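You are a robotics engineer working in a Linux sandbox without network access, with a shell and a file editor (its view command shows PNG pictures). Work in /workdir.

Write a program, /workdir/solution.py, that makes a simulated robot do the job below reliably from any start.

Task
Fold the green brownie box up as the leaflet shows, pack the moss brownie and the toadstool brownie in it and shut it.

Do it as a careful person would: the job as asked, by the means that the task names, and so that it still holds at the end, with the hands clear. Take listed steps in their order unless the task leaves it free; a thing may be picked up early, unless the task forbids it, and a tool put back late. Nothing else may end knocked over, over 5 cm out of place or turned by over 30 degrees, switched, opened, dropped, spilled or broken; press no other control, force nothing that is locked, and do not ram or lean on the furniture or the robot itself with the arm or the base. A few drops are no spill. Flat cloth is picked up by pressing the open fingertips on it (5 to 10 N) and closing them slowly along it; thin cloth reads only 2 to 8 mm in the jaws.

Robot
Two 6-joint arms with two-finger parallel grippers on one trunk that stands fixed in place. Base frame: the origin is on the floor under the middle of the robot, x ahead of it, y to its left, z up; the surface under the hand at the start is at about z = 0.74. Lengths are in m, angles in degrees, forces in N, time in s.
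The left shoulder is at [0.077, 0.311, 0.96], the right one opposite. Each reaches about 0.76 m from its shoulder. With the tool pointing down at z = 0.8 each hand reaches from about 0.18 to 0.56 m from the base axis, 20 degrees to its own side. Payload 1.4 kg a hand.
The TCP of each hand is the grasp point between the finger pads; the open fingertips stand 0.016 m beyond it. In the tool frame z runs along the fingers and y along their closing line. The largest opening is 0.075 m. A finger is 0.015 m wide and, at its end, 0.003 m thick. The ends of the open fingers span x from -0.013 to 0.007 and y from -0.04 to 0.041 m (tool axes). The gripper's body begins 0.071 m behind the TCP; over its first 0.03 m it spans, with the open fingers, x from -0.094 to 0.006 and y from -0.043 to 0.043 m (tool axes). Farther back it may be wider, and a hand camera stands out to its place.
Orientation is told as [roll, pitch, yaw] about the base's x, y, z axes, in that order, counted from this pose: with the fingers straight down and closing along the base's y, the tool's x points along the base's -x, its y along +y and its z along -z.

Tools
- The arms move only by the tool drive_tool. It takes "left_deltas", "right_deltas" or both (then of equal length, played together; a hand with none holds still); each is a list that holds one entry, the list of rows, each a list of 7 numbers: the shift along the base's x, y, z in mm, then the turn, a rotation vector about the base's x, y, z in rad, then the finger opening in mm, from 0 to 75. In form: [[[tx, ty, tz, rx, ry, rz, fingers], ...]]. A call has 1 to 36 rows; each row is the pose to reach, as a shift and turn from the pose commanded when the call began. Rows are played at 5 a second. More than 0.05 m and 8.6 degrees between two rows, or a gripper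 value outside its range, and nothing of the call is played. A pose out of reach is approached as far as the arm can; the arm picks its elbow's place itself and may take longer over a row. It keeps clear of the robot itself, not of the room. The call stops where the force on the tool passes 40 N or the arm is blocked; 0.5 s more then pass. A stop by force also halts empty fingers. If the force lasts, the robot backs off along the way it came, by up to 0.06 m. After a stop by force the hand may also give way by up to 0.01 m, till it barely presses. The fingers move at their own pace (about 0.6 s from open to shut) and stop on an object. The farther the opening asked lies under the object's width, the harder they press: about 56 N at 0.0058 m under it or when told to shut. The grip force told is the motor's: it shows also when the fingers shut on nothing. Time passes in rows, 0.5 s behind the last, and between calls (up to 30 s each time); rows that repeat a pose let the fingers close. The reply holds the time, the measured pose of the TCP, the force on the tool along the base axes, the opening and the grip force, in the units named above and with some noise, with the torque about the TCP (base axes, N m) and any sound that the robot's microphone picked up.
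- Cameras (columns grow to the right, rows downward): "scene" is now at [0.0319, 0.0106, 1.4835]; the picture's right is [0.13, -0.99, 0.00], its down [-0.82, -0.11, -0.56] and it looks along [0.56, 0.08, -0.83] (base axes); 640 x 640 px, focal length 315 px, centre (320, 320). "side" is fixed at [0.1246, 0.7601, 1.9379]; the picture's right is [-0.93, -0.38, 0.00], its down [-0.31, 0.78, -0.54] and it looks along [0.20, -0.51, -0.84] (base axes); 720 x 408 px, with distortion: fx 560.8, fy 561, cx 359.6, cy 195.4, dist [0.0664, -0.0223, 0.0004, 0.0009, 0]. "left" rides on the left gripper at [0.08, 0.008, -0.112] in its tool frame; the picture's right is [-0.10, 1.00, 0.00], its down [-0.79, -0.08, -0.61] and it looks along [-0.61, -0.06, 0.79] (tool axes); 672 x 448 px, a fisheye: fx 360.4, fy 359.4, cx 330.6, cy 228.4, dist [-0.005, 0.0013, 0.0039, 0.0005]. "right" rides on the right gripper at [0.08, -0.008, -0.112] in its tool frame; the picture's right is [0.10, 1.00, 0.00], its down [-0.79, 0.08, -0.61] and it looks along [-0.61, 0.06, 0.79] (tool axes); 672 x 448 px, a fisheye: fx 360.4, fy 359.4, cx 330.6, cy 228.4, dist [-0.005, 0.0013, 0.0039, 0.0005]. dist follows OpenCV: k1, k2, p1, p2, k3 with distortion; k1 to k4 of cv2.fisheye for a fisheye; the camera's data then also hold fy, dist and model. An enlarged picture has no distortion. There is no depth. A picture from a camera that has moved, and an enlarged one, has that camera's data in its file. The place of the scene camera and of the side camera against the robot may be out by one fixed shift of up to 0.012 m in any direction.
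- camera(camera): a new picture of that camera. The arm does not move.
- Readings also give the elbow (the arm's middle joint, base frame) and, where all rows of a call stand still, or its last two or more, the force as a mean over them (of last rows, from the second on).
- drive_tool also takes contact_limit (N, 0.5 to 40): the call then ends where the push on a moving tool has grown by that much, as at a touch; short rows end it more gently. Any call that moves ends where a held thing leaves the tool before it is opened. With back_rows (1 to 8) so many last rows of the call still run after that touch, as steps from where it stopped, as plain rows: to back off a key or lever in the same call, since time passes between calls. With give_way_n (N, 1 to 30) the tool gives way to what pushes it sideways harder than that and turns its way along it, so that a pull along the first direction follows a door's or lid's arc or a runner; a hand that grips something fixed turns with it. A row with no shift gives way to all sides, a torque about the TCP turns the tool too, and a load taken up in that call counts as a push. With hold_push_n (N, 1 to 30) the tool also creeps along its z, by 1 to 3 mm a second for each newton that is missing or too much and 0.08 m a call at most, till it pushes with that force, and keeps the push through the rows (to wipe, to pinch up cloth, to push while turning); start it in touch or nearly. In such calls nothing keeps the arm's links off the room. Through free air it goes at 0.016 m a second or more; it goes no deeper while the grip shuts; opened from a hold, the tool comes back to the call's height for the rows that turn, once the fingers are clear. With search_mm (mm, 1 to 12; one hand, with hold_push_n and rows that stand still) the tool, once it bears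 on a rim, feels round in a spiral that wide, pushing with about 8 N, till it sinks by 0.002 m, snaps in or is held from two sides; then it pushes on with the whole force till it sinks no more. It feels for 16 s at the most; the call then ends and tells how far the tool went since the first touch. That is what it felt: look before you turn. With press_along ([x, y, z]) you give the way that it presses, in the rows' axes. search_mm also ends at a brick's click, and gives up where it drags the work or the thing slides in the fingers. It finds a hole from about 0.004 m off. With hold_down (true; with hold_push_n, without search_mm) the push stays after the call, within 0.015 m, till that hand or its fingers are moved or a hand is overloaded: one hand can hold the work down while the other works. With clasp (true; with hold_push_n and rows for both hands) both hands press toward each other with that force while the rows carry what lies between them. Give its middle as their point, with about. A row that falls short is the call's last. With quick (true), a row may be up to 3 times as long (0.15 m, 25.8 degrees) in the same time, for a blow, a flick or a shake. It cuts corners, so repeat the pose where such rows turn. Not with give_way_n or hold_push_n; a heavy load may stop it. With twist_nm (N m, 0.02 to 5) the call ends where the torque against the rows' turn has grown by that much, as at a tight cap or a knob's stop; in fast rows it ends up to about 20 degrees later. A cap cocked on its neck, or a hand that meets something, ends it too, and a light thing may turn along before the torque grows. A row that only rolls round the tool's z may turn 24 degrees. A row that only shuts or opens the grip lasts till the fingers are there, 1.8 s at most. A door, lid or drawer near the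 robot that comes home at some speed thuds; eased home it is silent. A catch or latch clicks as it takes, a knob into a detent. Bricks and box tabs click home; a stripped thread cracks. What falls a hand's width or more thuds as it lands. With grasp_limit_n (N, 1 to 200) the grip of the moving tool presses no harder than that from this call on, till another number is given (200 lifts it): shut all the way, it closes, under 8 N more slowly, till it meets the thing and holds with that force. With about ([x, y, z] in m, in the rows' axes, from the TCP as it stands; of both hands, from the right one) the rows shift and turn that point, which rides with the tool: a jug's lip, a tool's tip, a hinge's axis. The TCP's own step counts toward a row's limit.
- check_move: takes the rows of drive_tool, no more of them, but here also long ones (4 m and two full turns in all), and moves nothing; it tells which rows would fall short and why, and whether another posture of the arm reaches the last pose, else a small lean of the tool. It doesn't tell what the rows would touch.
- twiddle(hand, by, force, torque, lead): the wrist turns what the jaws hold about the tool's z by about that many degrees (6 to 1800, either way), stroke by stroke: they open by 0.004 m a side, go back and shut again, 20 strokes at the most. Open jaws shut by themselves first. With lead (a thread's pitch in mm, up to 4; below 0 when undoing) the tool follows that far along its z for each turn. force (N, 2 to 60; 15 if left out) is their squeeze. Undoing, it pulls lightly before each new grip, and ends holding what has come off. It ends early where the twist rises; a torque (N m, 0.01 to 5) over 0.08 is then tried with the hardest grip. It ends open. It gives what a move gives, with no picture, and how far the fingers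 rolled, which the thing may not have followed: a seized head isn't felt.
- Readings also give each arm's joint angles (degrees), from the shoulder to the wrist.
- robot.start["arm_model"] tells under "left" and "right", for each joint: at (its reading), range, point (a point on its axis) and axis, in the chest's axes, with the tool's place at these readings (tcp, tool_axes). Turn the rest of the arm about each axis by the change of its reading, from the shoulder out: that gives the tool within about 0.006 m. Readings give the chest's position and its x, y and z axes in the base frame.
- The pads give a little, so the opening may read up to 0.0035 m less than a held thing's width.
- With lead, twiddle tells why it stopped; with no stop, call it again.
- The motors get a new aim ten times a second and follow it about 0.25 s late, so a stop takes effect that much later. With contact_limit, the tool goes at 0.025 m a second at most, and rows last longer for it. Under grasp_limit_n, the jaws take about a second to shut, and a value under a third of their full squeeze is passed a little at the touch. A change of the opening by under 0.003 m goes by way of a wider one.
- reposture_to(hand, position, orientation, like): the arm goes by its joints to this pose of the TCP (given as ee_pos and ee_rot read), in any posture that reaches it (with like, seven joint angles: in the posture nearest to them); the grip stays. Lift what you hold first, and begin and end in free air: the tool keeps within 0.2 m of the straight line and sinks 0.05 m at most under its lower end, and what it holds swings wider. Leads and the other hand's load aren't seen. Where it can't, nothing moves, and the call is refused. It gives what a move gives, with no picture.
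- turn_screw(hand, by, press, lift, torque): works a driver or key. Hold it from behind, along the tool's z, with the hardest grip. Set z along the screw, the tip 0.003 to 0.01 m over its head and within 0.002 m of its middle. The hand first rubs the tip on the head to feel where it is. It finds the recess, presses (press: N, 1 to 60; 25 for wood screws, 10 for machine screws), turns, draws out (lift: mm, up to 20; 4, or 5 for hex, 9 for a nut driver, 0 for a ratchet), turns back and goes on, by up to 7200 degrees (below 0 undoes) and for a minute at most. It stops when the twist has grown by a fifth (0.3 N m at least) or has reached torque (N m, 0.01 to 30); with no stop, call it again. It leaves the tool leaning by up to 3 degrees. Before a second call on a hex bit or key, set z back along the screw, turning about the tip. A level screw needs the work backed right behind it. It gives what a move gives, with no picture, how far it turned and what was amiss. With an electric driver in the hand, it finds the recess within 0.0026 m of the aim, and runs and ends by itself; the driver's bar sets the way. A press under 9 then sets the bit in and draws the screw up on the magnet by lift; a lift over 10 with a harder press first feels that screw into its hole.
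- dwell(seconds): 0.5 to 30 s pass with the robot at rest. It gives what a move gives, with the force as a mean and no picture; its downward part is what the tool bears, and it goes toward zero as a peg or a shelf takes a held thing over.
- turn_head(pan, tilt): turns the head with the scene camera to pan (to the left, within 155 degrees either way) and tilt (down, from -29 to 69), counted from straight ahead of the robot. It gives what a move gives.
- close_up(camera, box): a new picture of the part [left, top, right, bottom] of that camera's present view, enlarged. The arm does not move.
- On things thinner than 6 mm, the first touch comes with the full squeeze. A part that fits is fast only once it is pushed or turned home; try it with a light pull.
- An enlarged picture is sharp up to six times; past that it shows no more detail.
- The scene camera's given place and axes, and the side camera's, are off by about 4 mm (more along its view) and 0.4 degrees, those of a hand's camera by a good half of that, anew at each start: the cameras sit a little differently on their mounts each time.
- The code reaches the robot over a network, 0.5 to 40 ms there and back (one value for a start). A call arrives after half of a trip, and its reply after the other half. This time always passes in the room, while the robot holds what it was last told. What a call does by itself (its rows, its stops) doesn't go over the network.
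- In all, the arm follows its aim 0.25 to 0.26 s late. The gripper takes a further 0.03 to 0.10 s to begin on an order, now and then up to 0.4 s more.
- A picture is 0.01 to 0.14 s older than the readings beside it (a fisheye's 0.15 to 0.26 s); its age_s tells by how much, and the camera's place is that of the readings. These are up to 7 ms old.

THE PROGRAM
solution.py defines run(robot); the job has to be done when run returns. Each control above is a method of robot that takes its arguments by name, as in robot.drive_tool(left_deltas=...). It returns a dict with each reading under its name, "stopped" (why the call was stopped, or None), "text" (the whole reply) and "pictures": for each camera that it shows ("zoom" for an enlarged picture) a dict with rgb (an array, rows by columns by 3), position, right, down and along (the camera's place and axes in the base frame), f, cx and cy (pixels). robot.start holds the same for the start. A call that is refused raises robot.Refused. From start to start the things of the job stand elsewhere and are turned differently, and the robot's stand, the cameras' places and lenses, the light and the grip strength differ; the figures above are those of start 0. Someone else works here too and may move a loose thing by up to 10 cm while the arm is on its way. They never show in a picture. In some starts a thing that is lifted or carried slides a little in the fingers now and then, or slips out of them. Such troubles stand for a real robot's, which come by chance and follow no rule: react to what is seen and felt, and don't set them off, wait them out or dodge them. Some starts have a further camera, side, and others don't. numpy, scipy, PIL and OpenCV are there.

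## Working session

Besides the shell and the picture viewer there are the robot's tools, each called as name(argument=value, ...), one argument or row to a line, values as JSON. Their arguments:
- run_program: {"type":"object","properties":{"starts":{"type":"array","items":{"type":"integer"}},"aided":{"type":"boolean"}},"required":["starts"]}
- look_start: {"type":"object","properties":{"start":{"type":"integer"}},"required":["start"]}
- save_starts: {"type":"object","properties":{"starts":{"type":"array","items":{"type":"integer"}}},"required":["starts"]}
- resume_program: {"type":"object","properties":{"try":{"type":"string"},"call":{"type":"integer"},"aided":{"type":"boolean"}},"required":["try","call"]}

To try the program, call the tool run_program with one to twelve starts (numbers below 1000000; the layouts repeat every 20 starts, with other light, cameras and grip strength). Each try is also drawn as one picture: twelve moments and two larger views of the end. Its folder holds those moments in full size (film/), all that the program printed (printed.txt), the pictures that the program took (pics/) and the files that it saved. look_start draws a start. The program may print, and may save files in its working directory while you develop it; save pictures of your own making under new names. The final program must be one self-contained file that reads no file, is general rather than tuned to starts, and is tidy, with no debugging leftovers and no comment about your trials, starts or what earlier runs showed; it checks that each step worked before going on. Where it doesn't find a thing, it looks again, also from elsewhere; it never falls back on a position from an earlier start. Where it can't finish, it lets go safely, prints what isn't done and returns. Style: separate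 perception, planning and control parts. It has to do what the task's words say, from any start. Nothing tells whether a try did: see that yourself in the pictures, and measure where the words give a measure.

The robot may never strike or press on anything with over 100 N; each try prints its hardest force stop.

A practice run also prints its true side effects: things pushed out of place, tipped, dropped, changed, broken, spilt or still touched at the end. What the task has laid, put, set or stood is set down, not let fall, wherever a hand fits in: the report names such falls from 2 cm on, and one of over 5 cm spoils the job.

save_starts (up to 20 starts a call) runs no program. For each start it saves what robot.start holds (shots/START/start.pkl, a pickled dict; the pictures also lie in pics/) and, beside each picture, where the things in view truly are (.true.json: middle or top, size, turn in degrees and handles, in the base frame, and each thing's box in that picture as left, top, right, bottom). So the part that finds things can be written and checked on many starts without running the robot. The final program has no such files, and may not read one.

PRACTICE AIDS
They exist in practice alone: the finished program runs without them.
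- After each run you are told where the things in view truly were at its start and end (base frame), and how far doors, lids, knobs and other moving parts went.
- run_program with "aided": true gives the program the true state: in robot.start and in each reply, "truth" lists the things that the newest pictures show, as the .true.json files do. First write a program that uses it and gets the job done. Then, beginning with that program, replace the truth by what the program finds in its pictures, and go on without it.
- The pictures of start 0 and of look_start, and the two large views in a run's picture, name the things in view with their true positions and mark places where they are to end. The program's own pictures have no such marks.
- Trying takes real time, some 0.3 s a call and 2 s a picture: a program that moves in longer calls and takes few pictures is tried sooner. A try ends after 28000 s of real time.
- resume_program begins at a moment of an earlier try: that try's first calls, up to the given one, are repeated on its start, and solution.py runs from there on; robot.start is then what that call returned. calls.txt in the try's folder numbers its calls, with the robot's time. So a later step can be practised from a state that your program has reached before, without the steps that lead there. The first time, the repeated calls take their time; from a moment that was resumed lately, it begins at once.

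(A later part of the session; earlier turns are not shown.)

```bash
cd /workdir; cat dev/src/c_planning.py dev/src/d_control.py
```

```text
# ====================================================== planning ======================================================
# Poses of the tool in the card's frame, unless a base is given.

BLANK_SPOTS = {"near side": on_table(414, -215, -6), "far side": on_table(372, -215, -3)}
TRAY_SPOT, TRAY_YAW, WING_YAW = (400, -110), -3, -35


class Step:
    """A pose to pass, with the jaws' opening and the force that the tool's point `at` is to put on the work."""

    def __init__(self, T, gap=None, push=(0, 0, 0), at=TIP, rows=1):
        self.T, self.gap, self.push, self.at, self.rows = T, gap, np.asarray(push, float), np.asarray(at, float), rows

    def placed(self, base):
        return Step(base @ self.T, self.gap, base[:3, :3] @ self.push, self.at, self.rows)


def at(point, R, local=TIP):
    """The pose with orientation R that has the tool's point `local` at `point`."""
    return pose(R, np.asarray(point, float) - R @ np.asarray(local, float))


def pad_at(point, R, toward, gap):
    """Likewise for the tip of the finger that lies toward the given direction."""
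    return at(point, R, TIP + np.sign(R[:, 1] @ toward) * gap / 2 * Y)


def aimed(azimuth, tilt, spin):
    """Fingers tilted from straight down toward an azimuth, and spun about their own axis."""
    return turn(Z, azimuth) @ turn(Y, -tilt) @ turn(Z, spin) @ TOOL_DOWN


def leaning(about_x, about_y, spin=0):
    return turn(Y, about_y) @ turn(X, about_x) @ turn(Z, spin) @ TOOL_DOWN


def tool_axes(across, along):
    return np.column_stack([across, np.cross(along, across), along])


def lifted(T, height):
    return shift(0, 0, height) @ T


def backed(T, distance):
    return T @ shift(0, 0, -distance)


def between(states, step=6):
    """States filled in between the given ones, without the first."""
    return np.vstack([np.linspace(a, b, int(np.abs(np.subtract(b, a)).max() / step) + 2)[1:]
                      for a, b in zip(states, states[1:])])


def comfortable(hand, T, spare=8):
    """Whether the arm reaches this pose with degrees to spare, and gripper and camera clear the robot's platform."""
    clear = all(x > 222 + spare or z > 880 for x, _, z in apply(T, [(80, 0, -112), (-14, 0, -70)]))
    return clear and joint_margin(hand, T) > spare


def parked(hand):
    return at([270, 430 if hand == "left" else -450, 920], TOOL_DOWN)


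def tray_at(yaw, tilt):
    """The tray at its work spot, tipped forward over its front edge."""
    return on_table(*TRAY_SPOT, yaw) @ about([0, HALF + CARD / 2, 0], X, -tilt)


def handiest(hand, options, bases):
    """The first of these poses that the arm reaches best wherever the card lies on its way."""
    return max(options, key=lambda T: sum(comfortable(hand, lifted(B @ T, z)) for B in bases for z in (-20, 40)))


def blank_presser(base, goal, flat):
    """The open fingertips astride a crease near its end, where the table resists a turn least."""
    points = [(-55, -HALF), (55, -HALF), (0, -HALF), (55, -200), (-55, -135)][0 if flat else 3:]
    options = [at([*point, CARD], aimed(0, tilt, 0)) for tilt in (0, 10, 20, -10, 30, -20) for point in points]
    return handiest("right", options, (base, base, goal))


def drag_stages(base, goal, grip):
    """Poses of the dragging hand. Card turns under it only while it slides, and lags; so the hand turns further than
    the card has to, and a short drag goes out and back."""
    start, end = base @ grip, goal @ grip
    swing = bearing((inv(base) @ goal)[:3, 0])
    end = about(apply(end, TIP), Z, 0.4 * swing) @ end
    if abs(swing) < 3 or apart(start, end)[0] > 5 * abs(swing):
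        return [end]
    detour = max((spot[0, 3] - goal[0, 3] for spot in BLANK_SPOTS.values()), key=abs)
    return [shift(detour, 0, 0) @ blend(start, end, 0.5), end]


def side_pinch(name, height):
    """Open jaws astride a flat side, the outer tip on the table; gives the pose and that tip in the tool's frame."""
    outward = PANELS[name][1][0]
    R = turn(Z, 90 - 90 * outward) @ turn(Y, 5) @ turn(Z, 90 * outward) @ TOOL_DOWN
    outer = TIP + np.sign(R[0, 1] * outward) * 37.5 * Y
    return at([outward * (HALF + WALL + 5), -25, height], R, outer), outer


SIDE_PUSHER = {"far side": "right", "near side": "left"}
BASE_HOLD = {"left": at([-25, 25, CARD], aimed(-60, 36, -90)), "right": at([22, -28, CARD], leaning(25, 4, 90))}
WALL_HOLD = at([10, 183, CARD], aimed(-85, 40, 90))


def side_pusher(name, angle, radius=50, force=0, facing=None):
    """One finger's pad behind a side that stands at this angle; it pushes square to the angle `facing`, if given."""
    outward, (c, s) = PANELS[name][1][0], unit(angle)
    if name == "far side":
        R, y = leaning(20, 10, 90), -25
    else:
        R, y = leaning(-35, np.interp(angle, [20, 110], [-12, -30]), -90), 28
    gap = np.interp(angle, [30, 90], [75, 28])
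    T = pad_at([outward * (HALF + radius * c), y, radius * s + 2.5], R, outward * X, gap)
    c, s = unit(facing or angle)
    return Step(T, gap, force * np.array([-outward * s, 0, c]))


def ear_grip(name, side_angle, ear_angle, depth=20, facing=None):
    """Jaws over an ear's upper edge, turned as for the ear's angle `facing` if that is given."""
    side, (_, end) = PANELS[name][:2]
    outward = PANELS[side][1][0]
    flat = at([outward * (132.5 - depth), end * 110, CARD / 2], tool_axes(outward * end * Y, -outward * X))
    T, turned = (panel_poses(np.eye(4), {side: side_angle, name: angle})[name] @ flat
                 for angle in (ear_angle, ear_angle if facing is None else facing))
    return at(apply(T, TIP), turned[:3, :3])


def side_grip(depth):
    """Jaws over the upper edge of the near side, which stands upright."""
    return at([-HALF, -25, WALL + CARD / 2 - depth], leaning(36, -0.3, 90))


def wall_raiser(wall, roll, force=0):
    """Fingertips behind the walls: `wall` is the front wall's angle, `roll` that of the two creases above it."""
    if roll > 35:
        upright = wall_roller(max(roll, 45), 0)
        T = about([0, HALF, CARD / 2], X, wall - 90) @ upright.T
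        too_low = max(0, 20 - bearing(-T[1:3, 2]))
        T = about(apply(T, TIP + upright.gap / 2 * Y), X, too_low) @ T
        return Step(T, upright.gap, [0, *force * unit(wall + 90)])
    roll = max(roll, 0.2 * wall)
    heading = wall + roll
    crease = np.array([HALF, CARD / 2]) + WALL * unit(wall) + 6.6 * unit(wall + roll / 2)
    point = crease + 61 * unit(heading) - 18 * unit(max(heading, 58)) + 4 * unit(heading - 90)
    return Step(at([wall / 3 - 32, *point], leaning(-45, -25)), 0, [0, *force * unit(heading + 90)])


def wall_roller(roll, force):
    """One fingertip on the inner wall; the other comes down behind the front wall and keeps it from falling back."""
    rolls = [45, 62, 78, 92, 120, 150]
    lean, room = np.interp(roll, rolls, [45, 46, 38, 30, 16, 6]), np.interp(roll, rolls, [8, 6, -1, -2, -1, 0])
    crease = np.array([HALF, WALL + CARD / 2]) + 6.6 * unit(90 + min(0.8 * roll, 87))
    point = crease + 38 * unit(90 + roll) + CARD / 2 * unit(roll)
    gap = (HALF + CARD / 2 + room - point[0]) / unit(lean)[0]
    return Step(pad_at([10, *point], leaning(-lean, -25), -Y, gap), gap, [0, -3, -force])


def wall_grip(height, y=68.3, x=-10, tilt=18):
    """Jaws astride the rolled front wall."""
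    return at([x, y, height], leaning(0, -tilt))


def wing_grip(name, angles):
    """Jaws on a wing's free end."""
    outward, (c, s) = PANELS[name][1][0], unit(-3 if name == "far wing" else 8)
    R = tool_axes(-np.array([outward * c, s, 0]), np.array([-outward * s, c, 0]))
    return panel_poses(np.eye(4), angles)[name] @ at([outward * 111, -236, CARD / 2], R)


def flap_grip(angles):
    c, s = unit(20)
    return panel_poses(np.eye(4), angles)["flap"] @ at([0, -294.5, CARD / 2], tool_axes([-c, s, 0], [s, c, 0]))


def brownie_grip(brownie, tilt, roll=0):
    """Jaws on a brownie's long sides, leaning toward its +y end."""
    return brownie @ at([0, -1, 5.5], leaning(-tilt, roll, -90))


BERTHS = {"moss brownie": shift(-28, -7, CARD) @ pose(turn(Y, 3)),
          "toadstool brownie": shift(30, -7, CARD) @ pose(turn(Y, -6))}
BERTH_TILT = 24  # the hand has to lean this much to reach into the tray


def brownie_pick(brownie):
    """The brownie's pose with +y toward the left shoulder, and the tilt and roll with which to take it."""
    if brownie[:3, 1] @ (SHOULDER["left"] - brownie[:3, 3]) < 0:
        brownie = brownie @ pose(turn(Z, 180))
    leans = [(tilt, roll) for tilt in range(-20, 48, 2) for roll in range(-21, 22, 3)]
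    leans.sort(key=lambda lean: abs(lean[0] - BERTH_TILT) + 4 * abs(lean[1]))
    for spare in (8, 0):
        for tilt, roll in leans:
            if all(comfortable("left", lifted(brownie_grip(brownie, tilt, roll), z), spare) for z in (-6, 40)):
                return brownie, tilt, roll
    raise Stumble("the brownie is out of reach")


def upper_tip_at(y, z, slope, way, gap, x, lean=-10):
    """Fingers one above the other, pointing along way * y and down by `slope`."""
    return at([x, y, z], turn(X, way * (90 - slope)) @ turn(Y, lean) @ TOOL_DOWN, TIP + way * gap / 2 * Y)


def lid_pusher(wall, lid, slope, gap, off, force=2):
    """The upper fingertip behind the lid; the lower one ends up behind the back wall."""
    outward = unit(270 - wall - lid)
    point = np.array([-HALF, CARD / 2]) + WALL * unit(180 - wall) + 40 * unit(180 - wall - lid) + off * outward
    return Step(upper_tip_at(*point, slope, 1, gap, 15), gap, [0, *-force * outward], rows=4)


LID_RAISE = [lid_pusher(60, 8, 25, 36, 4.5), lid_pusher(80, 18, 30, 46, 4.5), lid_pusher(90, 30, 33, 52, 4),
             lid_pusher(90, 42, 36, 52, 3), lid_pusher(90, 54, 39, 52, 2)]
LID_DOWN = lid_pusher(90, 79, 52, 52, 2, force=4)


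def fence(y):
    """Shut fingers before the front wall."""
    return upper_tip_at(y, 35, 25, -1, 0, 0)


def flap_pusher(y, z, force=0):
    """Shut fingertips on the flap. They push toward the lid's crease, so that the flap turns rather than the lid."""
    return Step(upper_tip_at(y, z, 30, -1, 0, 0), 0, [0, *-force * unit(21)], rows=2)


def flap_swing(angles):
    """From over the flap round its crease, till it hangs over the inside of the tray."""
    hinge = apply(panel_poses(np.eye(4), angles)["flap"], [0, -PANELS["flap"][2], CARD / 2])[1:]
    lid = 180 - angles["back wall"] - angles["lid"]
    return [flap_pusher(*hinge + 34 * unit(lid - flap), force)
            for flap, force in zip(np.linspace(angles["flap"] - 27, 105, 6), (0, 0, 1, 2.5, 4, 5.5))]


FLAP_POISED, FLAP_HOME = flap_pusher(50, 93, 6), flap_pusher(57, 73, 6)


def flap_inside(angles):
    """Whether the flap's edge is down behind the front wall."""
    _, y, z = apply(panel_poses(np.eye(4), angles)["flap"], [0, *np.min(PANELS["flap"][3], axis=0)[1:], CARD / 2])
    return 30 < y < HALF - 2 and z < WALL - 2


def lid_presser(z):
    return upper_tip_at(34, z, 60, -1, 0, 0, -15)


def joint_path(hand, poses):
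    """Poses that lead from each of the given ones to the next by the joints."""
    path = []
    for A, B in zip(poses, poses[1:]):
        first, last = inverse_kinematics(hand, A), inverse_kinematics(hand, B)
        count = int(max(*np.divide(apart(A, B), [35, 7]), np.abs(last - first).max() / 8)) + 1
        path += [tool_pose(hand, q) for q in np.linspace(first, last, count + 1)[1:]]
    return path


def route(hand, start, goal, height, gap):
    """Steps that rise to the height over the table, cross by the joints and come down to the goal."""
    def raised(T, level):
        return leaned_within_reach(hand, lifted(T, max(0, level - apply(T, TIP)[2])))

    def column(T):
        return [raised(T, z) for z in np.arange(TABLE + height, apply(T, TIP)[2] + 5, -30)[::-1]]

    up, down = column(start), column(goal)[::-1] + [goal]
    across = [raised(T, TABLE + height) for T in joint_path(hand, [(up or [start])[-1], down[0]])[:-1]]
    return [Step(T) for T in up] + [Step(T, gap) for T in across + down]


# ====================================================== control =======================================================

class Arms:
    """Drives the soft arms to true poses: makes up for their errors, their friction and their give under load."""
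    STIFFNESS = np.radians([70.0, 70.0, 70.0, 25.0, 10.0, 10.0])  # N m for a degree of lag
    DEAD_BAND = np.array([0.35, 1.2, 1.0, 0.9, 0.8, 0.7])         # lag with which a joint comes to rest
    MOST_LAG, MOST_OFFSET = 9.0, 105.0                            # beyond these the robot takes the arm for blocked
    FLEX = 7.0                                                    # by which dragging fingertips trail their reading

    def __init__(self, robot, belief):
        self.robot, self.belief, self.reading = robot, belief, robot.start
        self.aim = {h: self.read(h) for h in HANDS}
        self.opening = {h: self.gap(h) for h in HANDS}
        self.push = {h: np.zeros(3) for h in HANDS}
        self.band = {h: {1: self.DEAD_BAND.copy(), -1: -self.DEAD_BAND} for h in HANDS}
        self.adrift = set()  # hands whose aims are only known roughly, since a call has ended early
        self.heard, self.carrying = "", False

    def call(self, name, **arguments):
        try:
            reply = getattr(self.robot, name)(**arguments)
        except self.robot.Refused as refusal:
            raise Stumble(f"{name} was refused: {refusal}") from refusal
        if "left_ee_pos" in reply:
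            self.reading = reply
        self.heard += str(reply.get("heard", ""))
        return reply

    def wait(self, seconds):
        self.call("dwell", seconds=seconds)

    def read(self, hand):
        R = Rotation.from_euler("xyz", self.reading[hand + "_ee_rot"], degrees=True).as_matrix() @ TOOL_DOWN
        return pose(R, 1000 * np.array(self.reading[hand + "_ee_pos"]))

    def joints(self, hand):
        return inverse_kinematics(hand, self.read(hand))

    def pose(self, hand):
        return tool_pose(hand, self.joints(hand) + self.belief.joint_errors(hand))

    def gap(self, hand):
        return 1000 * self.reading[hand + "_finger_gap"]

    def holds_brownie(self, hand):
        return self.gap(hand) > 30 and self.reading[hand + "_grip_force"] > 0.8

    def force(self, hand):
        return np.array(self.reading[hand + "_contact_force"])

    def tip_moment(self, hand):
        return self.reading[hand + "_moment"] - np.cross(self.read(hand)[:3, :3] @ TIP, self.force(hand)) / 1000

    def loaded(self, hand):
        return np.linalg.norm(self.push[hand]) > 5

    def move(self, pace=30.0, spin=6.0, free=True, **paths):
        """Plays each hand's steps, at most `pace` mm and `spin` degrees a row; `free` says that it touches nothing."""
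        planned = {h: self._rows(h, steps, pace, spin) for h, steps in paths.items()}
        before = {h: self.joints(h) for h in paths}
        self._play({h: rows + rows[-1:] for h, (rows, _) in planned.items()})
        for h, (_, way) in planned.items():
            if free and not self.push[h].any() and h not in self.adrift:
                self._learn_friction(h, way, before[h])

    def reach(self, hand, T, gap=None, tolerance=2.0):
        """Moves through free air, and again while the fingertips are off by more than the tolerance."""
        for _ in range(3):
            self.move(**{hand: [Step(T, gap)]})
            if np.linalg.norm(apply(self.pose(hand), TIP) - apply(T, TIP)) < tolerance:
                return

    def travel(self, height, **goals):
        """goals: hand -> (pose, opening)."""
        self.anchor(*goals)
        self.move(46, 8.2, **{h: route(h, self.pose(h), T, height, gap) for h, (T, gap) in goals.items()})

    def swing(self, hand, poses, gap=None):
        self.anchor(hand)
        self.move(46, 8.2, **{hand: [Step(T, gap) for T in joint_path(hand, [self.pose(hand), *poses])]})

    def anchor(self, *hands):
        """Rows count from the robot's aim; so a hand whose aim is in doubt is told to aim at just where it stands."""
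        for hand in sorted(self.adrift.intersection(hands)):
            here, reading = self.read(hand), self.reading
            with suppress(Stumble):
                reply = self.call("reposture_to", hand=hand, position=reading[hand + "_ee_pos"],
                                  orientation=reading[hand + "_ee_rot"], like=reading[hand + "_joint angles"])
                self.aim[hand], self.push[hand] = self.read(hand) if reply["stopped"] else here, np.zeros(3)
                if not reply["stopped"]:
                    self.adrift.remove(hand)

    def press(self, hand, force, rows=4):
        """Presses straight down from where the hand is; with no force it takes the load off."""
        self.move(free=False, **{hand: [Step(self.pose(hand), push=-force * Z, rows=rows)]})

    def slide(self, hand, goal, force):
        """Slides to the goal while it presses down; leads the aim on till the friction gives."""
        way = (goal - self.pose(hand))[:3, 3] * [1, 1, 0]
        way /= np.linalg.norm(way)
        push, goal = force * (0.45 * way - Z), shift(*self.FLEX * way) @ goal
        aim = goal
        self.move(15, **{hand: [Step(self.pose(hand), push=push), Step(aim, push=push)]})
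        for _ in range(4):
            short = (apply(goal, TIP) - apply(self.pose(hand), TIP)) * [1, 1, 0]
            if short @ way < 5:
                break
            aim = shift(*short) @ aim
            self.move(15, **{hand: [Step(aim, push=push, rows=2)]})

    def nudge(self, hand, axis, degrees, rows=1):
        """Turns the aim about the fingertips, whatever the load."""
        turned = about(apply(self.aim[hand], TIP), axis, degrees) @ self.aim[hand]
        self._play({hand: [(turned, self.opening[hand])] * rows})

    def jaws(self, hand, gap, limit=None, rows=3):
        self._play({hand: [(self.aim[hand], gap)] * rows}, **({"grasp_limit_n": limit} if limit else {}))
        return self.gap(hand)

    def _rows(self, hand, steps, pace, spin):
        """The aims for the steps, and the way that each joint goes last."""
        T, gap, push, rest = self.pose(hand), self.opening[hand], self.push[hand], self.joints(hand)
        low, high = self.band[hand][-1], self.band[hand][1]
        lead = np.clip(inverse_kinematics(hand, self.aim[hand]) - rest, low, high) * (not push.any())
        rows, way = [], np.zeros(6)
        for step in steps:
            count = int(np.ceil(max(step.rows, *np.divide(apart(T, step.T), [pace, spin]))))
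            end_gap = gap if step.gap is None else step.gap
            for s in np.arange(1, count + 1) / count:
                here = blend(T, step.T, s)
                q = inverse_kinematics(hand, here) - self.belief.joint_errors(hand)
                moves = np.abs(q - rest) > 0.12
                way = np.where(moves, np.sign(q - rest), way)
                lead = np.where(moves, np.where(q > rest, high, low), lead)
                rest = np.where(moves, q, rest)
                lag = joint_torques(hand, q, push + (step.push - push) * s, apply(here, step.at)) / self.STIFFNESS
                offset = apart(here, tool_pose(hand, q + lag))[0]
                lag /= max(1.0, abs(lag[1]) / self.MOST_LAG, offset / self.MOST_OFFSET)
                rows.append((tool_pose(hand, q + lead + lag), gap + (end_gap - gap) * s))
            T, gap, push = step.T, end_gap, step.push
        self.push[hand] = push
        return rows, way

    def _learn_friction(self, hand, way, before):
        q = self.joints(hand)
        lag = inverse_kinematics(hand, self.aim[hand]) - q
        for j in np.flatnonzero(way):
            side = int(way[j])
            band = self.band[hand][side]
            if abs(q[j] - before[j]) > 0.12 or side * lag[j] > side * band[j]:
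                band[j] += 0.6 * (side * np.clip(side * lag[j], 0, 2.2 * self.DEAD_BAND[j]) - band[j])

    def _play(self, rows, **options):
        timeline = []
        for k in range(max(map(len, rows.values()))):
            timeline += self._bridged({h: r[min(k, len(r) - 1)] for h, r in rows.items()}, timeline and timeline[-1])
        while timeline:
            chunk, timeline = timeline[:36], timeline[36:]
            start = {h: (self.aim[h], self.opening[h]) for h in HANDS}
            deltas = {h + "_deltas": [[self._delta(h, *row[h]) for row in chunk]] for h in chunk[0]}
            reply = self.call("drive_tool", **deltas, **options)
            for h in chunk[0]:
                self.aim[h], self.opening[h] = chunk[-1][h]
            if reply["stopped"]:
                timeline = self._after_stop(reply["stopped"], start, chunk + timeline)
            elif cut := next((reply[key] for key in reply if "out of reach" in key), None):
                timeline = self._after_shortfall(cut, start, chunk + timeline)

    def _after_stop(self, why, start, rows):
        """A stop leaves both aims where the hands stand. Gives the rows to go on with, if it was a false alarm."""
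        self.aim, self.adrift = {h: self.read(h) for h in HANDS}, set(HANDS)
        row = re.search(r"row (\d+)", why)
        if self.carrying or not row or "held thing left" not in why:
            self.push = {h: np.zeros(3) for h in HANDS}
            self._give_up(why, rows[0])
        rest = [{**start, **later} for later in rows[int(row[1]) - 1:]]
        return self._bridged(rest[0]) + rest[1:]

    def _after_shortfall(self, why, start, rows):
        """A row out of reach ends the call on the way to it. Gives the rows to go on with, if little was missing."""
        told = re.search(r"row (\d+).*short by ([\d.]+) m and ([\d.]+) degrees", why)
        row, distance, angle = (int(told[1]), 1000 * float(told[2]), float(told[3])) if told else (1, np.inf, np.inf)
        for h, (missed, _) in rows[row - 1].items():
            last = [start, *rows][row - 1][h][0]
            self.aim[h] = blend(missed, last, min(1, distance / max(1, apart(missed, last)[0])))
        self.adrift.update(rows[0])
        if distance > 7 or angle > 5:
            self._give_up(why, rows[0])
        return rows[row:] and self._bridged(rows[row]) + rows[row + 1:]

    def _give_up(self, why, hands):
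        self.opening.update({h: self.gap(h) for h in hands if self.opening[h] > self.gap(h)})
        raise Stumble(why)

    def _bridged(self, row, start=None):
        """The row, cut up into as many as the robot takes."""
        start = start or {h: (self.aim[h], self.opening[h]) for h in row}
        spans = np.array([apart(start[h][0], row[h][0]) for h in row])
        parts = int(np.ceil(max(1, (spans / [48.0, 8.3]).max())))
        return [{h: (blend(start[h][0], row[h][0], i / parts), row[h][1]) for h in row} for i in range(1, parts + 1)]

    def _delta(self, hand, T, gap):
        A = self.aim[hand]
        return [float(n) for n in (*T[:3, 3] - A[:3, 3], *rotvec(T[:3, :3] @ A[:3, :3].T), np.clip(gap, 0, 75))]
```

```bash
cd /workdir; sed -n 1,330p dev/src/e_job.py
```

```text
# ====================================================== the job =======================================================

class Job:
    EARS = ("near front ear", "far front ear", "far back ear", "near back ear")
    FRONT = ("front wall", "wall top", "inner wall")
    LID = ("back wall", "lid", "flap", "near wing", "far wing")
    TUCKED, SHUT = {"back wall": 88, "lid": 78, "flap": 95}, {"back wall": 89, "lid": 88, "flap": 91}
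    CARRY = 115  # height at which a brownie clears the walls even if it hangs askew

    def __init__(self, robot):
        self.belief = Belief()
        self.arms = Arms(robot, self.belief)
        self.eyes = Eyes(self.arms, self.belief)
        self.pinning = set()    # hands that press the card onto the table
        self.tray_grip = None   # the left hand's pose in the card's frame while it holds the tray
        self.picked_at = None   # its pose where it took the brownie that it holds
        self.packed = set()
        self.lost, self.shut = True, False

    def stages(self):
        """What is to be done, in order: its name, its test, the step that does it, and the angles that it leaves."""
        def folded(name, least, *later):  # once a later crease is folded there is no going back
            return lambda: self.angle(name) >= least or any(self.angle(crease) > 45 for crease in later)

        sides, ajar = ("near side", "far side"), {"back wall": 42, "lid": 2}
        return [
            ("find the card", lambda: not self.lost, self.survey, {}),
            *[(f"loosen the {n}", folded(n, 6.5), partial(self.loosen_side, n), {n: 8}) for n in sides],
            *[(f"fold the {n} up", folded(n, 88, *later), partial(self.fold_side, n),
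               {n: 93, **dict.fromkeys(ears_of(n), -42)})
              for n, later in (("far side", ["near side"]), ("near side", self.EARS))],
            *[(f"fold the {n} in", folded(n, 80, "front wall"), partial(self.fold_ear, n), {n: 88, PANELS[n][0]: 90})
              for n in self.EARS],
            ("roll the front wall over", lambda: self.angle(*self.FRONT) > 225, self.roll_wall,
             dict(zip(self.FRONT, (88, 80, 60)))),
            ("click its tabs home", self.clicked, self.click_wall, dict(zip(self.FRONT, (90, 80, 98)))),
            *[(f"fold the {n} up", partial(self.wing_is_up, n), partial(self.fold_wing, n), {**ajar, n: 93})
              for n in ("far wing", "near wing")],
            ("fold the flap up", folded("flap", 45), self.fold_flap, {**ajar, "flap": 56}),
            *[(f"pack the {n}", partial(self.packed.__contains__, n), partial(self.pack, n), {}) for n in BERTHS],
            ("tuck the lid in", lambda: flap_inside(self.belief.angles), self.tuck_lid, self.TUCKED),
            ("press the lid shut", lambda: self.shut, self.press_lid, self.SHUT)]

    def run(self, tries=8):
        stages, tried = self.stages(), Counter()
        while undone := [stage for stage in stages if not stage[1]()]:
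            name, _, step, goal = undone[0]
            tried[name] += 1
            if tried[name] > tries:
                self.clear_off()
                print("Not done: " + "; ".join(stage[0] for stage in undone) + ".")
                return
            self.attempt(name, step, goal)
        print("The box is folded, packed and shut.")

    def attempt(self, name, step, goal):
        before = {crease: self.angle(crease) for crease in goal}
        if not self.lost:
            self.eyes.doubts = [before]
        try:
            step()
        except Exception as trouble:  # whatever it is, let go and look afresh
            print(f"Trying to {name}: {trouble}")
            self.recover(before, goal)

    # ------------------------------------------------- common moves -------------------------------------------------

    def angle(self, *names):
        return sum(self.belief.angles[name] for name in names)

    def move(self, pace=30.0, spin=6.0, free=True, **paths):
        """As Arms.move, with the steps in the card's frame."""
        self.arms.move(pace, spin, free, **{h: [step.placed(self.belief.base) for step in path]
                                            for h, path in paths.items()})

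    def approach(self, hand, T, gap, height=110):
        """Goes to a pose by the card and looks whether the card is still there."""
        goal = self.belief.base @ T
        self.arms.travel(height, **{hand: (goal, gap)})
        self.eyes.look(hand)
        if apart(goal, self.belief.base @ T)[0] > 22:
            raise Stumble("the card has been moved")

    def lies_at(self, spot, distance=28, angle=8):
        return np.all(np.less(apart(self.belief.base, spot), (distance, angle)))

    def off(self, hand, step):
        """How far the hand has stayed from this step, along the card's axes."""
        return (inv(self.belief.base) @ self.arms.pose(hand) - step.T)[:3, 3]

    def rise(self, hand, height, gap=None):
        T = self.arms.pose(hand)
        self.arms.move(free=False, **{hand: [Step(T, rows=4 if self.arms.loaded(hand) else 1),
                                             Step(leaned_within_reach(hand, lifted(T, height)), gap)]})
        self.pinning.discard(hand)

    def pin(self, hand, T, gap=0, force=18):
        """Presses the card onto the table with the fingertips."""
        self.approach(hand, lifted(T, 25), gap, 130)
        self.arms.reach(hand, self.belief.base @ lifted(T, 8), tolerance=3)
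        self.move(free=False, **{hand: [Step(lifted(T, -4), rows=3)]})
        self.arms.press(hand, force, 8)
        self.pinning.add(hand)
        self.belief.stir(3, 1)

    def grasp(self, hand, limit, widths=(0.8, 6)):
        if not widths[0] < self.arms.jaws(hand, 0, limit) < widths[1]:
            raise Stumble(f"the {hand} jaws closed to {self.arms.gap(hand):.1f} mm")

    def park(self, *hands):
        self.arms.travel(170, **{h: (parked(h), 75) for h in hands})

    def clear_off(self):
        """Sets down and lets go of whatever is held and takes both hands away."""
        def let_go(hand):
            self.arms.anchor(hand)
            self.arms.press(hand, 0)
            self.arms.jaws(hand, max(self.arms.gap(hand) + 15, 25))
            self.arms.move(free=False, **{hand: [Step(leaned_within_reach(hand, backed(self.arms.pose(hand), 55)))]})

        def put_back():
            self.arms.travel(self.CARRY, left=(lifted(self.picked_at, 20), None))
            self.arms.move(free=False, left=[Step(self.picked_at, rows=4)])

        moves = [partial(let_go, "right"), partial(let_go, "left"), partial(self.park, "right"),
                 partial(self.park, "left")]
        if self.picked_at is not None and self.arms.holds_brownie("left"):
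            moves.insert(1, put_back)
        if self.tray_grip is not None:
            moves.insert(1, partial(self.move_tray, (bearing(self.belief.base[:3, 0]), 0)))
        for move in moves:
            with suppress(Stumble):
                move()
        self.tray_grip, self.picked_at, self.arms.carrying, self.pinning = None, None, False, set()

    def recover(self, before, goal):
        """Lets go and finds out afresh how the card lies, given the angles before a step and those it was to leave."""
        self.clear_off()
        if self.lost:
            return
        sprung = {name: lasting_fold(self.angle(name)) for name in before}
        self.eyes.doubts = [before, goal, sprung, {name: (before[name] + goal[name]) / 2 for name in before}]
        self.belief.stir(15, 6)
        self.belief.loosen(before, 10)
        for cameras in (("scene", *HANDS), ("scene",)):
            with suppress(Stumble):
                return self.eyes.look(*cameras)
        self.lost = True

    def survey(self):
        self.park(*HANDS)
        self.arms.wait(0.5)
        for hand in HANDS:
            self.eyes.view(hand)
        self.eyes.find_card()
        self.lost = False

    # --------------------------------------------------- the tray ---------------------------------------------------

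    def drag_blank(self, spot, *tolerances):
        """Drags the blank under two fingertips to where the hands can work on it, unless it lies there."""
        for _ in range(5):
            if self.lies_at(spot, *tolerances):
                return
            if "left" in self.pinning:
                self.rise("left", 100)
            self.pin("right", blank_presser(self.belief.base, spot, self.angle(*SIDE_PUSHER) < 45), 75, 14)
            grip = inv(self.belief.base) @ self.arms.pose("right")
            for stage in drag_stages(self.belief.base, spot, grip):
                self.arms.slide("right", stage, 14)
            lag = apply(self.arms.pose("right"), TIP) - apply(spot @ grip, TIP)
            self.belief.put(flattened(shift(*lag) @ spot), 12, 5)
            self.rise("right", 50)
            self.eyes.look("scene", "right")
        raise Stumble("the blank doesn't follow")

    def loosen_side(self, name):
        """Pinches a flat side between its rim and the base and rolls it, so that it stays a little off the table."""
        self.drag_blank(BLANK_SPOTS[name], 15, 5)
        self.approach("right", side_pinch(name, 25)[0], 75, 100)
        base, (down, outer) = self.belief.base, side_pinch(name, 1)
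        axis = -PANELS[name][1][0] * base[:3, 1]
        self.arms.reach("right", base @ lifted(down, 8))
        self.move(right=[Step(down, rows=3), Step(lifted(down, -4), push=-18 * Z, at=outer, rows=7)])
        moments = []
        for _ in range(16):  # roll on the outer tip till the inner one bears as well
            moments.append(self.arms.tip_moment("right") @ axis)
            if moments[-1] < max(moments) - 0.6:
                break
            self.arms.nudge("right", axis, 0.6)
        gap = self.arms.jaws("right", WALL - 12, 20, rows=1)
        T, inner = self.arms.pose("right"), outer * [1, -gap / 75, 1]
        self.arms.move(spin=8, right=[Step(about(apply(T, inner), axis, roll) @ T, push=-17 * Z, at=inner)
                                      for roll in (7, 14, 21, 28, 34)])
        self.arms.jaws("right", 75)
        self.rise("right", 60)
        self.belief.stir(7, 2)
        self.belief.expect({name: 8}, 5)
        self.eyes.look("scene", "right")

    def fold_side(self, name):
        """One hand holds the base down; a finger of the other bends the side over till it will stay upright."""
        hand, ears, first = SIDE_PUSHER[name], ears_of(name), self.angle(name) - 25 if self.angle(name) > 55 else 0
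        self.drag_blank(BLANK_SPOTS["far side"], 20, 7)
        self.approach(hand, lifted(side_pusher(name, first, 50 if first else 76).T, 25), 75, 130)
        self.pin(OTHER[hand], BASE_HOLD[OTHER[hand]])
        self.eyes.look(hand)
        if first:
            entry = [side_pusher(name, first)]
        else:
            self.arms.reach(hand, self.belief.base @ lifted(side_pusher(name, 0, 74).T, 6))
            self.arms.reach(hand, self.belief.base @ side_pusher(name, 1, 73).T)
            entry = [side_pusher(name, 2, 48, 3, 90)] * 4  # the rim has to bear on the finger to be taken along
        stroke = [side_pusher(name, angle, 50, 4, max(angle, 70)) for angle in np.linspace(first + 10, 140, 14)]
        self.move(8, free=False, **{hand: entry + stroke})
        for force in (10, 15):
            self.move(free=False, **{hand: [side_pusher(name, angle, 52, force * share, facing) for angle, share, facing
                                            in np.linspace((145, 0.6, 132), (165, 1, 147), 6)]})
            self.arms.wait(9)
            self.belief.stir(3, 1, 0.6)
            self.belief.expect({name: 152}, 10)
            self.belief.expect(dict.fromkeys(ears, -45), 30)
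            self.eyes.look(hand, "scene", guesses=[{name: 160, **dict.fromkeys(ears, -74)},
                                                   {name: 140, **dict.fromkeys(ears, -10)}])
            if self.angle(name) < 100:
                raise Stumble("the finger missed the side")
            if self.angle(name) > 151:
                break
        way_back = [side_pusher(name, angle, 54) for angle in np.linspace(155, 82, 6)]
        self.move(15, free=False, **{hand: way_back + [Step(lifted(way_back[-1].T, 50), 50)]})
        self.belief.expect({name: lasting_fold(self.angle(name))}, 4)
        self.belief.expect({ear: -lasting_fold(-self.angle(ear)) for ear in ears}, 12)
        self.rise(OTHER[hand], 110)
        self.belief.stir(4, 1.5)
        self.eyes.look(hand, "scene")

    def fold_ear(self, name, bend=152):
        """The left hand holds the blank down; the right takes the ear from above and turns it on its crease."""
        side = PANELS[name][0]
        self.drag_blank(BLANK_SPOTS["far side"])
        if "left" not in self.pinning:
            self.approach("right", at([0, -60, 130], leaning(0, -10)), 44, 130)
            self.pin("left", WALL_HOLD)

        def facing():  # the wrist may not turn as far back as the ear lies
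            angles = max(self.angle(name), -12) + np.arange(0, 40, 2)
            margins = [joint_margin("right", self.belief.base @ ear_grip(name, 90, angle)) for angle in angles]
            return angles[np.argmax(np.minimum(margins, 7))]

        def grip(depth):
            return ear_grip(name, self.angle(side), self.angle(name), depth, facing())

        self.approach("right", grip(-15), 44)
        self.move(right=[Step(grip(20))])
        self.grasp("right", 30, (0.8, 14))  # an ear that lies far back is still askew in the jaws
        first, lean = facing(), self.angle(side)
        self.move(spin=8, free=False, right=[Step(ear_grip(name, np.interp(a, [first, first + 30], [lean, 87]), a))
                                             for a in np.linspace(first, bend, 22)])
        self.arms.wait(8)
        self.move(spin=8, free=False, right=[Step(ear_grip(name, np.interp(a, [90, 120], [89, 87]), a))
                                             for a in np.linspace(bend, 90, 9)[1:]])
        self.arms.jaws("right", 24, rows=2)
        self.move(right=[Step(ear_grip(name, 89, 90, -30))])
        self.belief.stir(2.5, 1, 0.5)
        self.belief.expect({name: 88}, 6)
        self.belief.expect({side: 88}, 3)
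        self.eyes.look("right")

    def roll_wall(self):
        """The right hand holds the tray by its near side while the left raises the front wall and rolls it over."""
        self.raise_wall()
        done = min(110, self.angle(*self.FRONT[1:]))
        self.move(7, 4, False, left=[wall_roller(roll, min(roll / 15, 6)) for roll in (45, 62, 78, 92, 106, 120)
                                     if roll > done])
        for force in (13, 20):  # the sides may lean in a little and have to be wedged apart
            if self.off("left", wall_roller(120, 0))[2] > 9:
                self.move(free=False, left=[wall_roller(120, force)] * 4)
        self.move(7, 4, False, left=[wall_roller(135, 5), wall_roller(150, 4)])
        self.belief.stir(3, 1.5, 0.7)
        self.belief.expect({"front wall": 90, "near side": 90, "far side": 90, **dict.fromkeys(self.EARS[:2], 90)}, 1.5)
        self.belief.expect({"wall top": 85, "inner wall": 65}, 10)
        if self.off("left", wall_roller(150, 0))[2] > 18:
            raise Stumble("the inner wall didn't go over the ears")
        self.eyes.look("left", "scene")
        self.move(free=False, left=[Step(wall_grip(30), 24, rows=4)])
        self.arms.press("right", 0, 3)
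        self.arms.jaws("right", 24, rows=2)
        self.move(right=[Step(backed(side_grip(28), 80))])
        self.belief.stir(4, 2, 0.6)

    def raise_wall(self):
        """Tips the tray back to get a finger under the inner wall, raises the wall and slides the tray to its spot."""
        first, roll = max(14, self.angle("front wall") - 10), self.angle(*self.FRONT[1:])
        flat, under = first < 15, wall_raiser(first, roll)
        if flat:
            self.drag_blank(BLANK_SPOTS["far side"])
        if "left" in self.pinning:
            self.rise("left", 40)
        self.approach("right", side_grip(-15), 36)
        self.approach("left", shift(0, 35, 15) @ under.T, under.gap, 60 if flat else 150)
        self.move(right=[Step(side_grip(28))])
        self.grasp("right", 200)
        grip = inv(self.belief.base) @ self.arms.pose("right")
        tipped = about([0, -HALF, 0], X, 10 if flat else 0) @ grip
        self.move(free=False, right=[Step(tipped, rows=4)], left=[Step(shift(0, 32, 0) @ under.T, rows=4)])
        self.move(12, left=[under])
        self.move(free=False, right=[Step(grip, rows=3), Step(grip, push=-10 * Z, rows=4)])
        stroke = [wall_raiser(wall, roll, 2 if roll < 35 else 5) for wall in np.linspace(first, 86, 12)]
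        self.move(14, free=False, left=stroke)
        stages = [blend(self.belief.base, tray_at(TRAY_YAW, 0), s) for s in np.linspace(0, 1, 12)]
        self.arms.move(free=False, right=[Step(B @ grip, push=-3 * Z) for B in stages],
                       left=[stroke[-1].placed(B) for B in stages])
        self.arms.press("right", 10)
        self.belief.put(flattened(self.arms.pose("right") @ inv(grip)), 5, 2.5, 0.7)
        for _ in range(5):  # a side that leans in stops the inner wall; one that leans out lifts its ear against it
            if abs(inward := 0.5 + np.degrees(self.arms.pose("right")[2, 1])) < 0.5:
                break
            self.arms.nudge("right", self.belief.base[:3, 1], -inward, rows=2)
        self.belief.expect({"front wall": 85, **dict.fromkeys(self.FRONT[1:], max(roll, 12) / 2)}, 7)
        self.belief.loosen(("near side", *self.EARS[:2]), 3)
        self.eyes.look("scene", "left", "right")
        if self.angle("front wall") < 65:
            raise Stumble("the finger missed the wall")

    def clicked(self):
        return "click" in self.arms.heard

    def click_wall(self):
```

```bash
cd /workdir; sed -n 331,620p dev/src/e_job.py
```

```text
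        """Squeezes the rolled wall low down, presses on it and eases the grip, so that the tabs drop into the slots."""
        self.park("right")
        if apart(self.arms.pose("left"), self.belief.base @ wall_grip(30))[0] > 25:
            self.approach("left", wall_grip(80, 62), 56)
        else:
            self.eyes.look("left", "scene")
        self.move(free=False, left=[Step(wall_grip(30, 66), 44, rows=3), Step(wall_grip(10, 66), rows=4)])
        for _ in range(2):
            self.move(free=False, left=[Step(wall_grip(10), 30, rows=3)])
            self.grasp("left", 200, (3, 16))
            self.move(free=False, left=[Step(wall_grip(12), rows=4)])
            self.arms.press("left", 12)
            for limit in (20, 8, 5):
                if not self.clicked():
                    self.arms.jaws("left", 0, limit, rows=4)
            self.arms.press("left", 0, 3)
            if self.clicked():
                break
        self.belief.stir(5, 2)
        self.belief.expect({"wall top": 80, "inner wall": 98}, 10)
        if not self.clicked():  # the wall springs open, and narrow jaws would lift the tray by it
            self.move(free=False, left=[Step(wall_grip(20, 70), 75, rows=5), Step(wall_grip(78, 76), rows=4)])
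            raise Stumble("the tabs didn't click")
        self.arms.move(free=False, left=[Step(self.arms.pose("left"), 30, rows=4)])
        self.move(left=[Step(wall_grip(78), 36)])
        self.eyes.look("left", "scene")

    # ---------------------------------------------------- the lid ---------------------------------------------------

    def take_tray(self, grip=wall_grip(22)):
        if apart(self.arms.pose("left"), lifted(self.belief.base @ grip, 56))[0] > 20:
            self.approach("left", lifted(grip, 56), 36)
        self.move(left=[Step(lifted(grip, 56), 36), Step(grip)])
        self.grasp("left", 25, (5, 14))
        self.belief.stir(3, 1.5)
        self.eyes.look("left")
        self.tray_grip = inv(self.belief.base) @ self.arms.pose("left")

    def release_tray(self):
        if self.tray_grip is not None:
            self.arms.press("left", 0, 3)
            self.arms.jaws("left", 30, rows=2)
            self.tray_grip = None
            self.rise("left", 62)
            self.belief.stir(4, 2)

    def restore_tray(self):
        """Slides the tray back to its spot if it has been moved."""
        spot = tray_at(TRAY_YAW, 0)
        if not self.lies_at(spot):
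            grips = [wall_grip(26, x=x, tilt=tilt) for x, tilt in ((-10, 18), (-30, 30), (-40, 42), (20, 12), (40, 0))]
            self.take_tray(handiest("left", grips, (self.belief.base, self.belief.base, spot)))
            self.move_tray((TRAY_YAW, 0))
            self.release_tray()
            self.eyes.look("left", "scene")

    def hold_tray(self):
        if self.tray_grip is None:
            self.restore_tray()
            self.take_tray()

    def tray_step(self, yaw, tilt):
        return Step(tray_at(yaw, tilt) @ self.tray_grip, push=-4 * Z)

    def move_tray(self, *places):
        """Takes the held tray through these (yaw, tilt)."""
        self.arms.move(spin=5, free=False, left=[self.tray_step(*place) for place in places])
        self.note_tray(places[-1][1])

    def note_tray(self, tilt):
        if self.arms.gap("left") < 3:
            self.tray_grip = None
            raise Stumble("the tray slipped out of the left hand")
        base = self.arms.pose("left") @ inv(self.tray_grip)
        self.belief.put(base if tilt else flattened(base), 4, 2, 2.5 if tilt else 0.5)

    def take_lid_part(self, grip, gap):
        """Takes a wing or the flap, at the pose grip(), from behind the lid with the right hand."""
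        self.eyes.look("scene", "left")
        self.arms.swing("right", [leaned_within_reach("right", backed(self.belief.base @ grip(), 70))], gap)
        self.eyes.look("right")
        self.arms.reach("right", leaned_within_reach("right", backed(self.belief.base @ grip(), 35)), tolerance=4)
        self.move(15, right=[Step(grip())])
        self.grasp("right", 200)

    def leave_lid_part(self):
        self.arms.jaws("right", 30, rows=2)
        self.arms.move(right=[Step(backed(self.arms.pose("right"), 55))])
        self.eyes.look("scene", "right")
        self.arms.move(right=[Step(backed(self.arms.pose("right"), 30))])

    def wing_is_up(self, name):
        return self.angle(name) >= 88 or flap_inside(self.belief.angles)

    def fold_wing(self, name, bend=159):
        """With the tray tipped forward the lid hangs in the air, and the right hand can take a wing and turn it."""
        def lead(*states):  # each is the tray's tilt and the angles of back wall, lid and wing
            states = between(states)
            grips = [tray_at(WING_YAW, tilt) @ wing_grip(name, {"back wall": wall, "lid": lid, name: wing})
                     for tilt, wall, lid, wing in states]
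            self.arms.move(45, 9, False, left=[self.tray_step(WING_YAW, tilt) for tilt in states[:, 0]],
                           right=[Step(T) for T in grips])

        self.hold_tray()
        flat = self.angle("back wall") < 25
        tilt = 45 if flat else max(0, 60 - self.angle("back wall", "lid"))
        ahead = backed(tray_at(WING_YAW, tilt) @ wing_grip(name, self.belief.angles), 85)
        self.arms.swing("right", [ahead], 50)
        if flat:
            self.move_tray((-5, 0), (-5, 20), (-12, 35), (-25, 45), (WING_YAW, 45))
        else:
            self.move_tray((WING_YAW, tilt))
        self.belief.loosen(("back wall", "lid"), 2)
        self.take_lid_part(lambda: wing_grip(name, self.belief.angles), 50)
        state = (tilt, self.angle("back wall"), self.angle("lid"), self.angle(name))
        if flat:
            lead(state, (0, 60, 4, 10), (0, 101, -11, 10))
            self.arms.wait(6)
            state = (0, 101, -11, 10)
        if name == "far wing":
            bent, end = (0, 68, 4, bend), (15, 48, 2, 93)
            lead(state, (0, 68, 4, max(80, state[3])), bent)
        else:
            bent, end = (*state[:3], bend), (*state[:3], 93)
            lead(state, bent)
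        self.arms.wait(12)
        lead(bent, end)
        self.note_tray(end[0])
        self.belief.expect({name: 93, "back wall": 40 if flat else self.angle("back wall")}, 6)
        self.belief.loosen(("lid", "flap"), 3)
        self.leave_lid_part()

    def fold_flap(self, bend=100):
        """Folds the flap only part of the way: its spring is what will hold the lid shut."""
        def lead(*states):
            self.move(spin=8, free=False, right=[Step(flap_grip(dict(zip(self.LID, s)))) for s in between(states)])

        self.hold_tray()
        self.move_tray((bearing(self.belief.base[:3, 0]), 0), (TRAY_YAW, 0))
        self.belief.loosen(("back wall", "lid"), 2)
        self.take_lid_part(lambda: flap_grip(self.belief.angles), 60)
        wall, lid, flap = (self.angle(name) for name in self.LID[:3])
        lead((wall, lid, flap), (wall + 4, lid - 4, bend))
        self.arms.wait(6)
        lead((wall + 4, lid - 4, bend), (wall, lid, 56))
        self.note_tray(0)
        self.belief.expect({"flap": 56}, 6)
        self.belief.loosen(("back wall", "lid"), 2)
        self.leave_lid_part()

    # ---------------------------------------------- packing and shutting --------------------------------------------

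    def pack(self, name):
        self.release_tray()
        self.restore_tray()
        self.park(*HANDS)
        self.eyes.look("scene")
        brownie = self.eyes.find_brownie(name)
        if not self.lies_well(brownie):
            self.carry(name, brownie)
            self.park("left")
            self.belief.stir(3, 1.5)
            self.eyes.look("scene")
            brownie = self.eyes.find_brownie(name)
        if self.lies_well(brownie):
            self.packed.add(name)

    def lies_well(self, brownie):
        """Whether it lies in the tray and leaves room for the wings and the flap."""
        corners = apply(inv(self.belief.base) @ brownie, block((-0.5, 0.5), (-0.5, 0.5), (0,)) * BROWNIE)
        return np.abs(corners[:, 0]).max() < 63 and -HALF < corners[:, 1].min() and corners[:, 1].max() < 50

    def carry(self, name, brownie):
        opening = 60 if in_tray(self.belief.base, brownie) else 72
        for _ in range(3):
            brownie, tilt, roll = brownie_pick(brownie)
            self.arms.travel(110, left=(lifted(brownie_grip(brownie, tilt, roll), 40), opening))
            self.arms.wait(0.5)
            expected, brownie = brownie, self.eyes.measure_brownie(self.eyes.view("left"), name, brownie, 110)
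            if brownie is None:
                raise Stumble(f"the {name} isn't under the hand")
            distance, angle = apart(expected, brownie)
            if distance < 15 and angle < 10:
                break
        grip = brownie_grip(brownie, tilt, roll)
        self.arms.reach("left", lifted(grip, 20))
        self.arms.move(free=False, left=[Step(grip, rows=3)])
        self.arms.jaws("left", 0, 3, rows=5)  # it is soft, and breaks at some 9 N
        if not self.arms.holds_brownie("left"):
            raise Stumble(f"the jaws missed the {name}")
        pitch = max(0, BERTH_TILT - tilt)  # it turns level between the pads as it is set down
        berth = brownie_grip(BERTHS[name], tilt + pitch, roll)
        self.picked_at, self.arms.carrying = grip, True
        for _ in range(3):
            over = self.belief.base @ lifted(berth, 90 + 0.6 * pitch)
            self.arms.travel(self.CARRY, left=(leaned_within_reach("left", over), None))
            self.eyes.look("left")
            if not self.arms.holds_brownie("left"):
                raise Stumble(f"the {name} slipped out of the hand")
            if apart(over, self.belief.base @ lifted(berth, 90 + 0.6 * pitch))[0] < 8:
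                break
        self.arms.reach("left", self.belief.base @ lifted(berth, 26 + 0.3 * pitch))
        self.move(8, free=False, left=[Step(lifted(berth, 0.5), rows=4)])
        self.picked_at, self.arms.carrying = None, False
        self.arms.jaws("left", 56)
        self.move(15, left=[Step(lifted(berth, 30)), Step(lifted(berth, 80))])

    def lid_angle(self):
        return self.angle("back wall", "lid")

    def tuck_lid(self):
        """The right hand swings the lid forward against the left, which then tucks the flap in."""
        self.release_tray()
        self.restore_tray()
        self.approach("left", fence(92), 0)
        self.move(left=[Step(fence(74.5))])
        behind = lid_pusher(min(50, self.angle("back wall") + self.angle("lid") / 3), 0, 20, 30, 22).T
        way = [upper_tip_at(-260, 220, 70, 1, 30, 15), upper_tip_at(-250, 100, 35, 1, 30, 15), behind]
        self.arms.swing("right", [self.belief.base @ T for T in way], 30)
        self.move(free=False, right=LID_RAISE)
        lead = self.lower_lid(LID_RAISE[-1], 0)
        self.move(left=[Step(fence(115)), flap_pusher(115, 150)])
        self.belief.stir(5, 3, 0.5)
        self.belief.expect({"back wall": 89}, 3)
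        self.belief.expect({"lid": 55}, 8)
        self.eyes.look("scene", "left", "right")
        if self.lid_angle() < 132:
            raise Stumble("the wings didn't go in")
        home = FLAP_HOME.placed(shift(*self.poise_flap()))
        self.move(5, free=False, left=[home], right=[LID_DOWN.placed(shift(0, 0, lead))])
        self.lower_lid(LID_DOWN, lead)
        self.move(free=False, left=[flap_pusher(95, 90)])
        self.belief.stir(4, 2, 0.5)
        self.belief.expect(self.TUCKED, 6)
        self.eyes.look("scene", "left", guesses=[{"lid": 75, "flap": 62}])
        if not flap_inside(self.belief.angles):
            raise Stumble("the flap didn't go in")
        self.move(left=[flap_pusher(95, 150), Step(lid_presser(135))])

    def lower_lid(self, step, lead):
        """Aims the right hand ever lower till it is down at this step; gives the height that it adds to the aim."""
        for _ in range(4):
            if (above := self.off("right", step)[2]) < 2.5:
                break
            lead -= 0.8 * above
            self.move(free=False, right=[step.placed(shift(0, 0, lead))])
        return lead

    def poise_flap(self):
        """Swings the flap in over the front wall and sees that it is far enough in; gives what it adds to the aim."""
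        above, *swing, swung = flap_swing(self.belief.angles)
        self.move(left=[above])
        self.move(12, free=False, left=swing)
        lead = np.zeros(3)  # the arm and the tray both give way
        for step, lid in ((swung, self.angle("lid")), (FLAP_POISED, 63)):
            for _ in range(4):
                self.move(8, free=False, left=[step.placed(shift(*lead))])
                lead -= self.off("left", step) * [0, 0.7, 0.7]
                self.belief.stir(3, 1.5, 0.5)
                self.belief.expect({"back wall": 89}, 2)
                self.belief.expect({"lid": lid, "flap": 106}, 8)
                self.eyes.look("scene", "left", guesses=[{"flap": 58}])
                if self.angle("flap") < 75:
                    raise Stumble("the finger slipped off the flap")
                if self.off("left", step)[1] < 3.5:
                    break
        return lead

    def press_lid(self):
        """Presses the lid home and holds it till its crease has given."""
        if apart(self.arms.pose("left"), self.belief.base @ lid_presser(135))[0] > 25:
            self.approach("left", lid_presser(135), 0, 170)
        self.move(free=False, left=[Step(lid_presser(66), rows=10), Step(lid_presser(65), push=-8 * Z, rows=5)])
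        if self.off("left", Step(lid_presser(65)))[2] > 2:
            self.arms.press("left", 15)
        self.arms.move(free=False, right=[Step(backed(self.arms.pose("right"), 60))])
        self.arms.wait(15)
        self.rise("left", 55)
        self.park(*HANDS)
        self.arms.wait(5)
        self.belief.stir(4, 2)
        self.belief.expect(self.SHUT, 5)
        self.eyes.look("scene", guesses=[{"lid": 72, "flap": 99}, {"back wall": 52, "lid": 48, "flap": 60}])
        self.shut = self.lid_angle() > 174 and flap_inside(self.belief.angles)


def run(robot):
    Job(robot).run()
```

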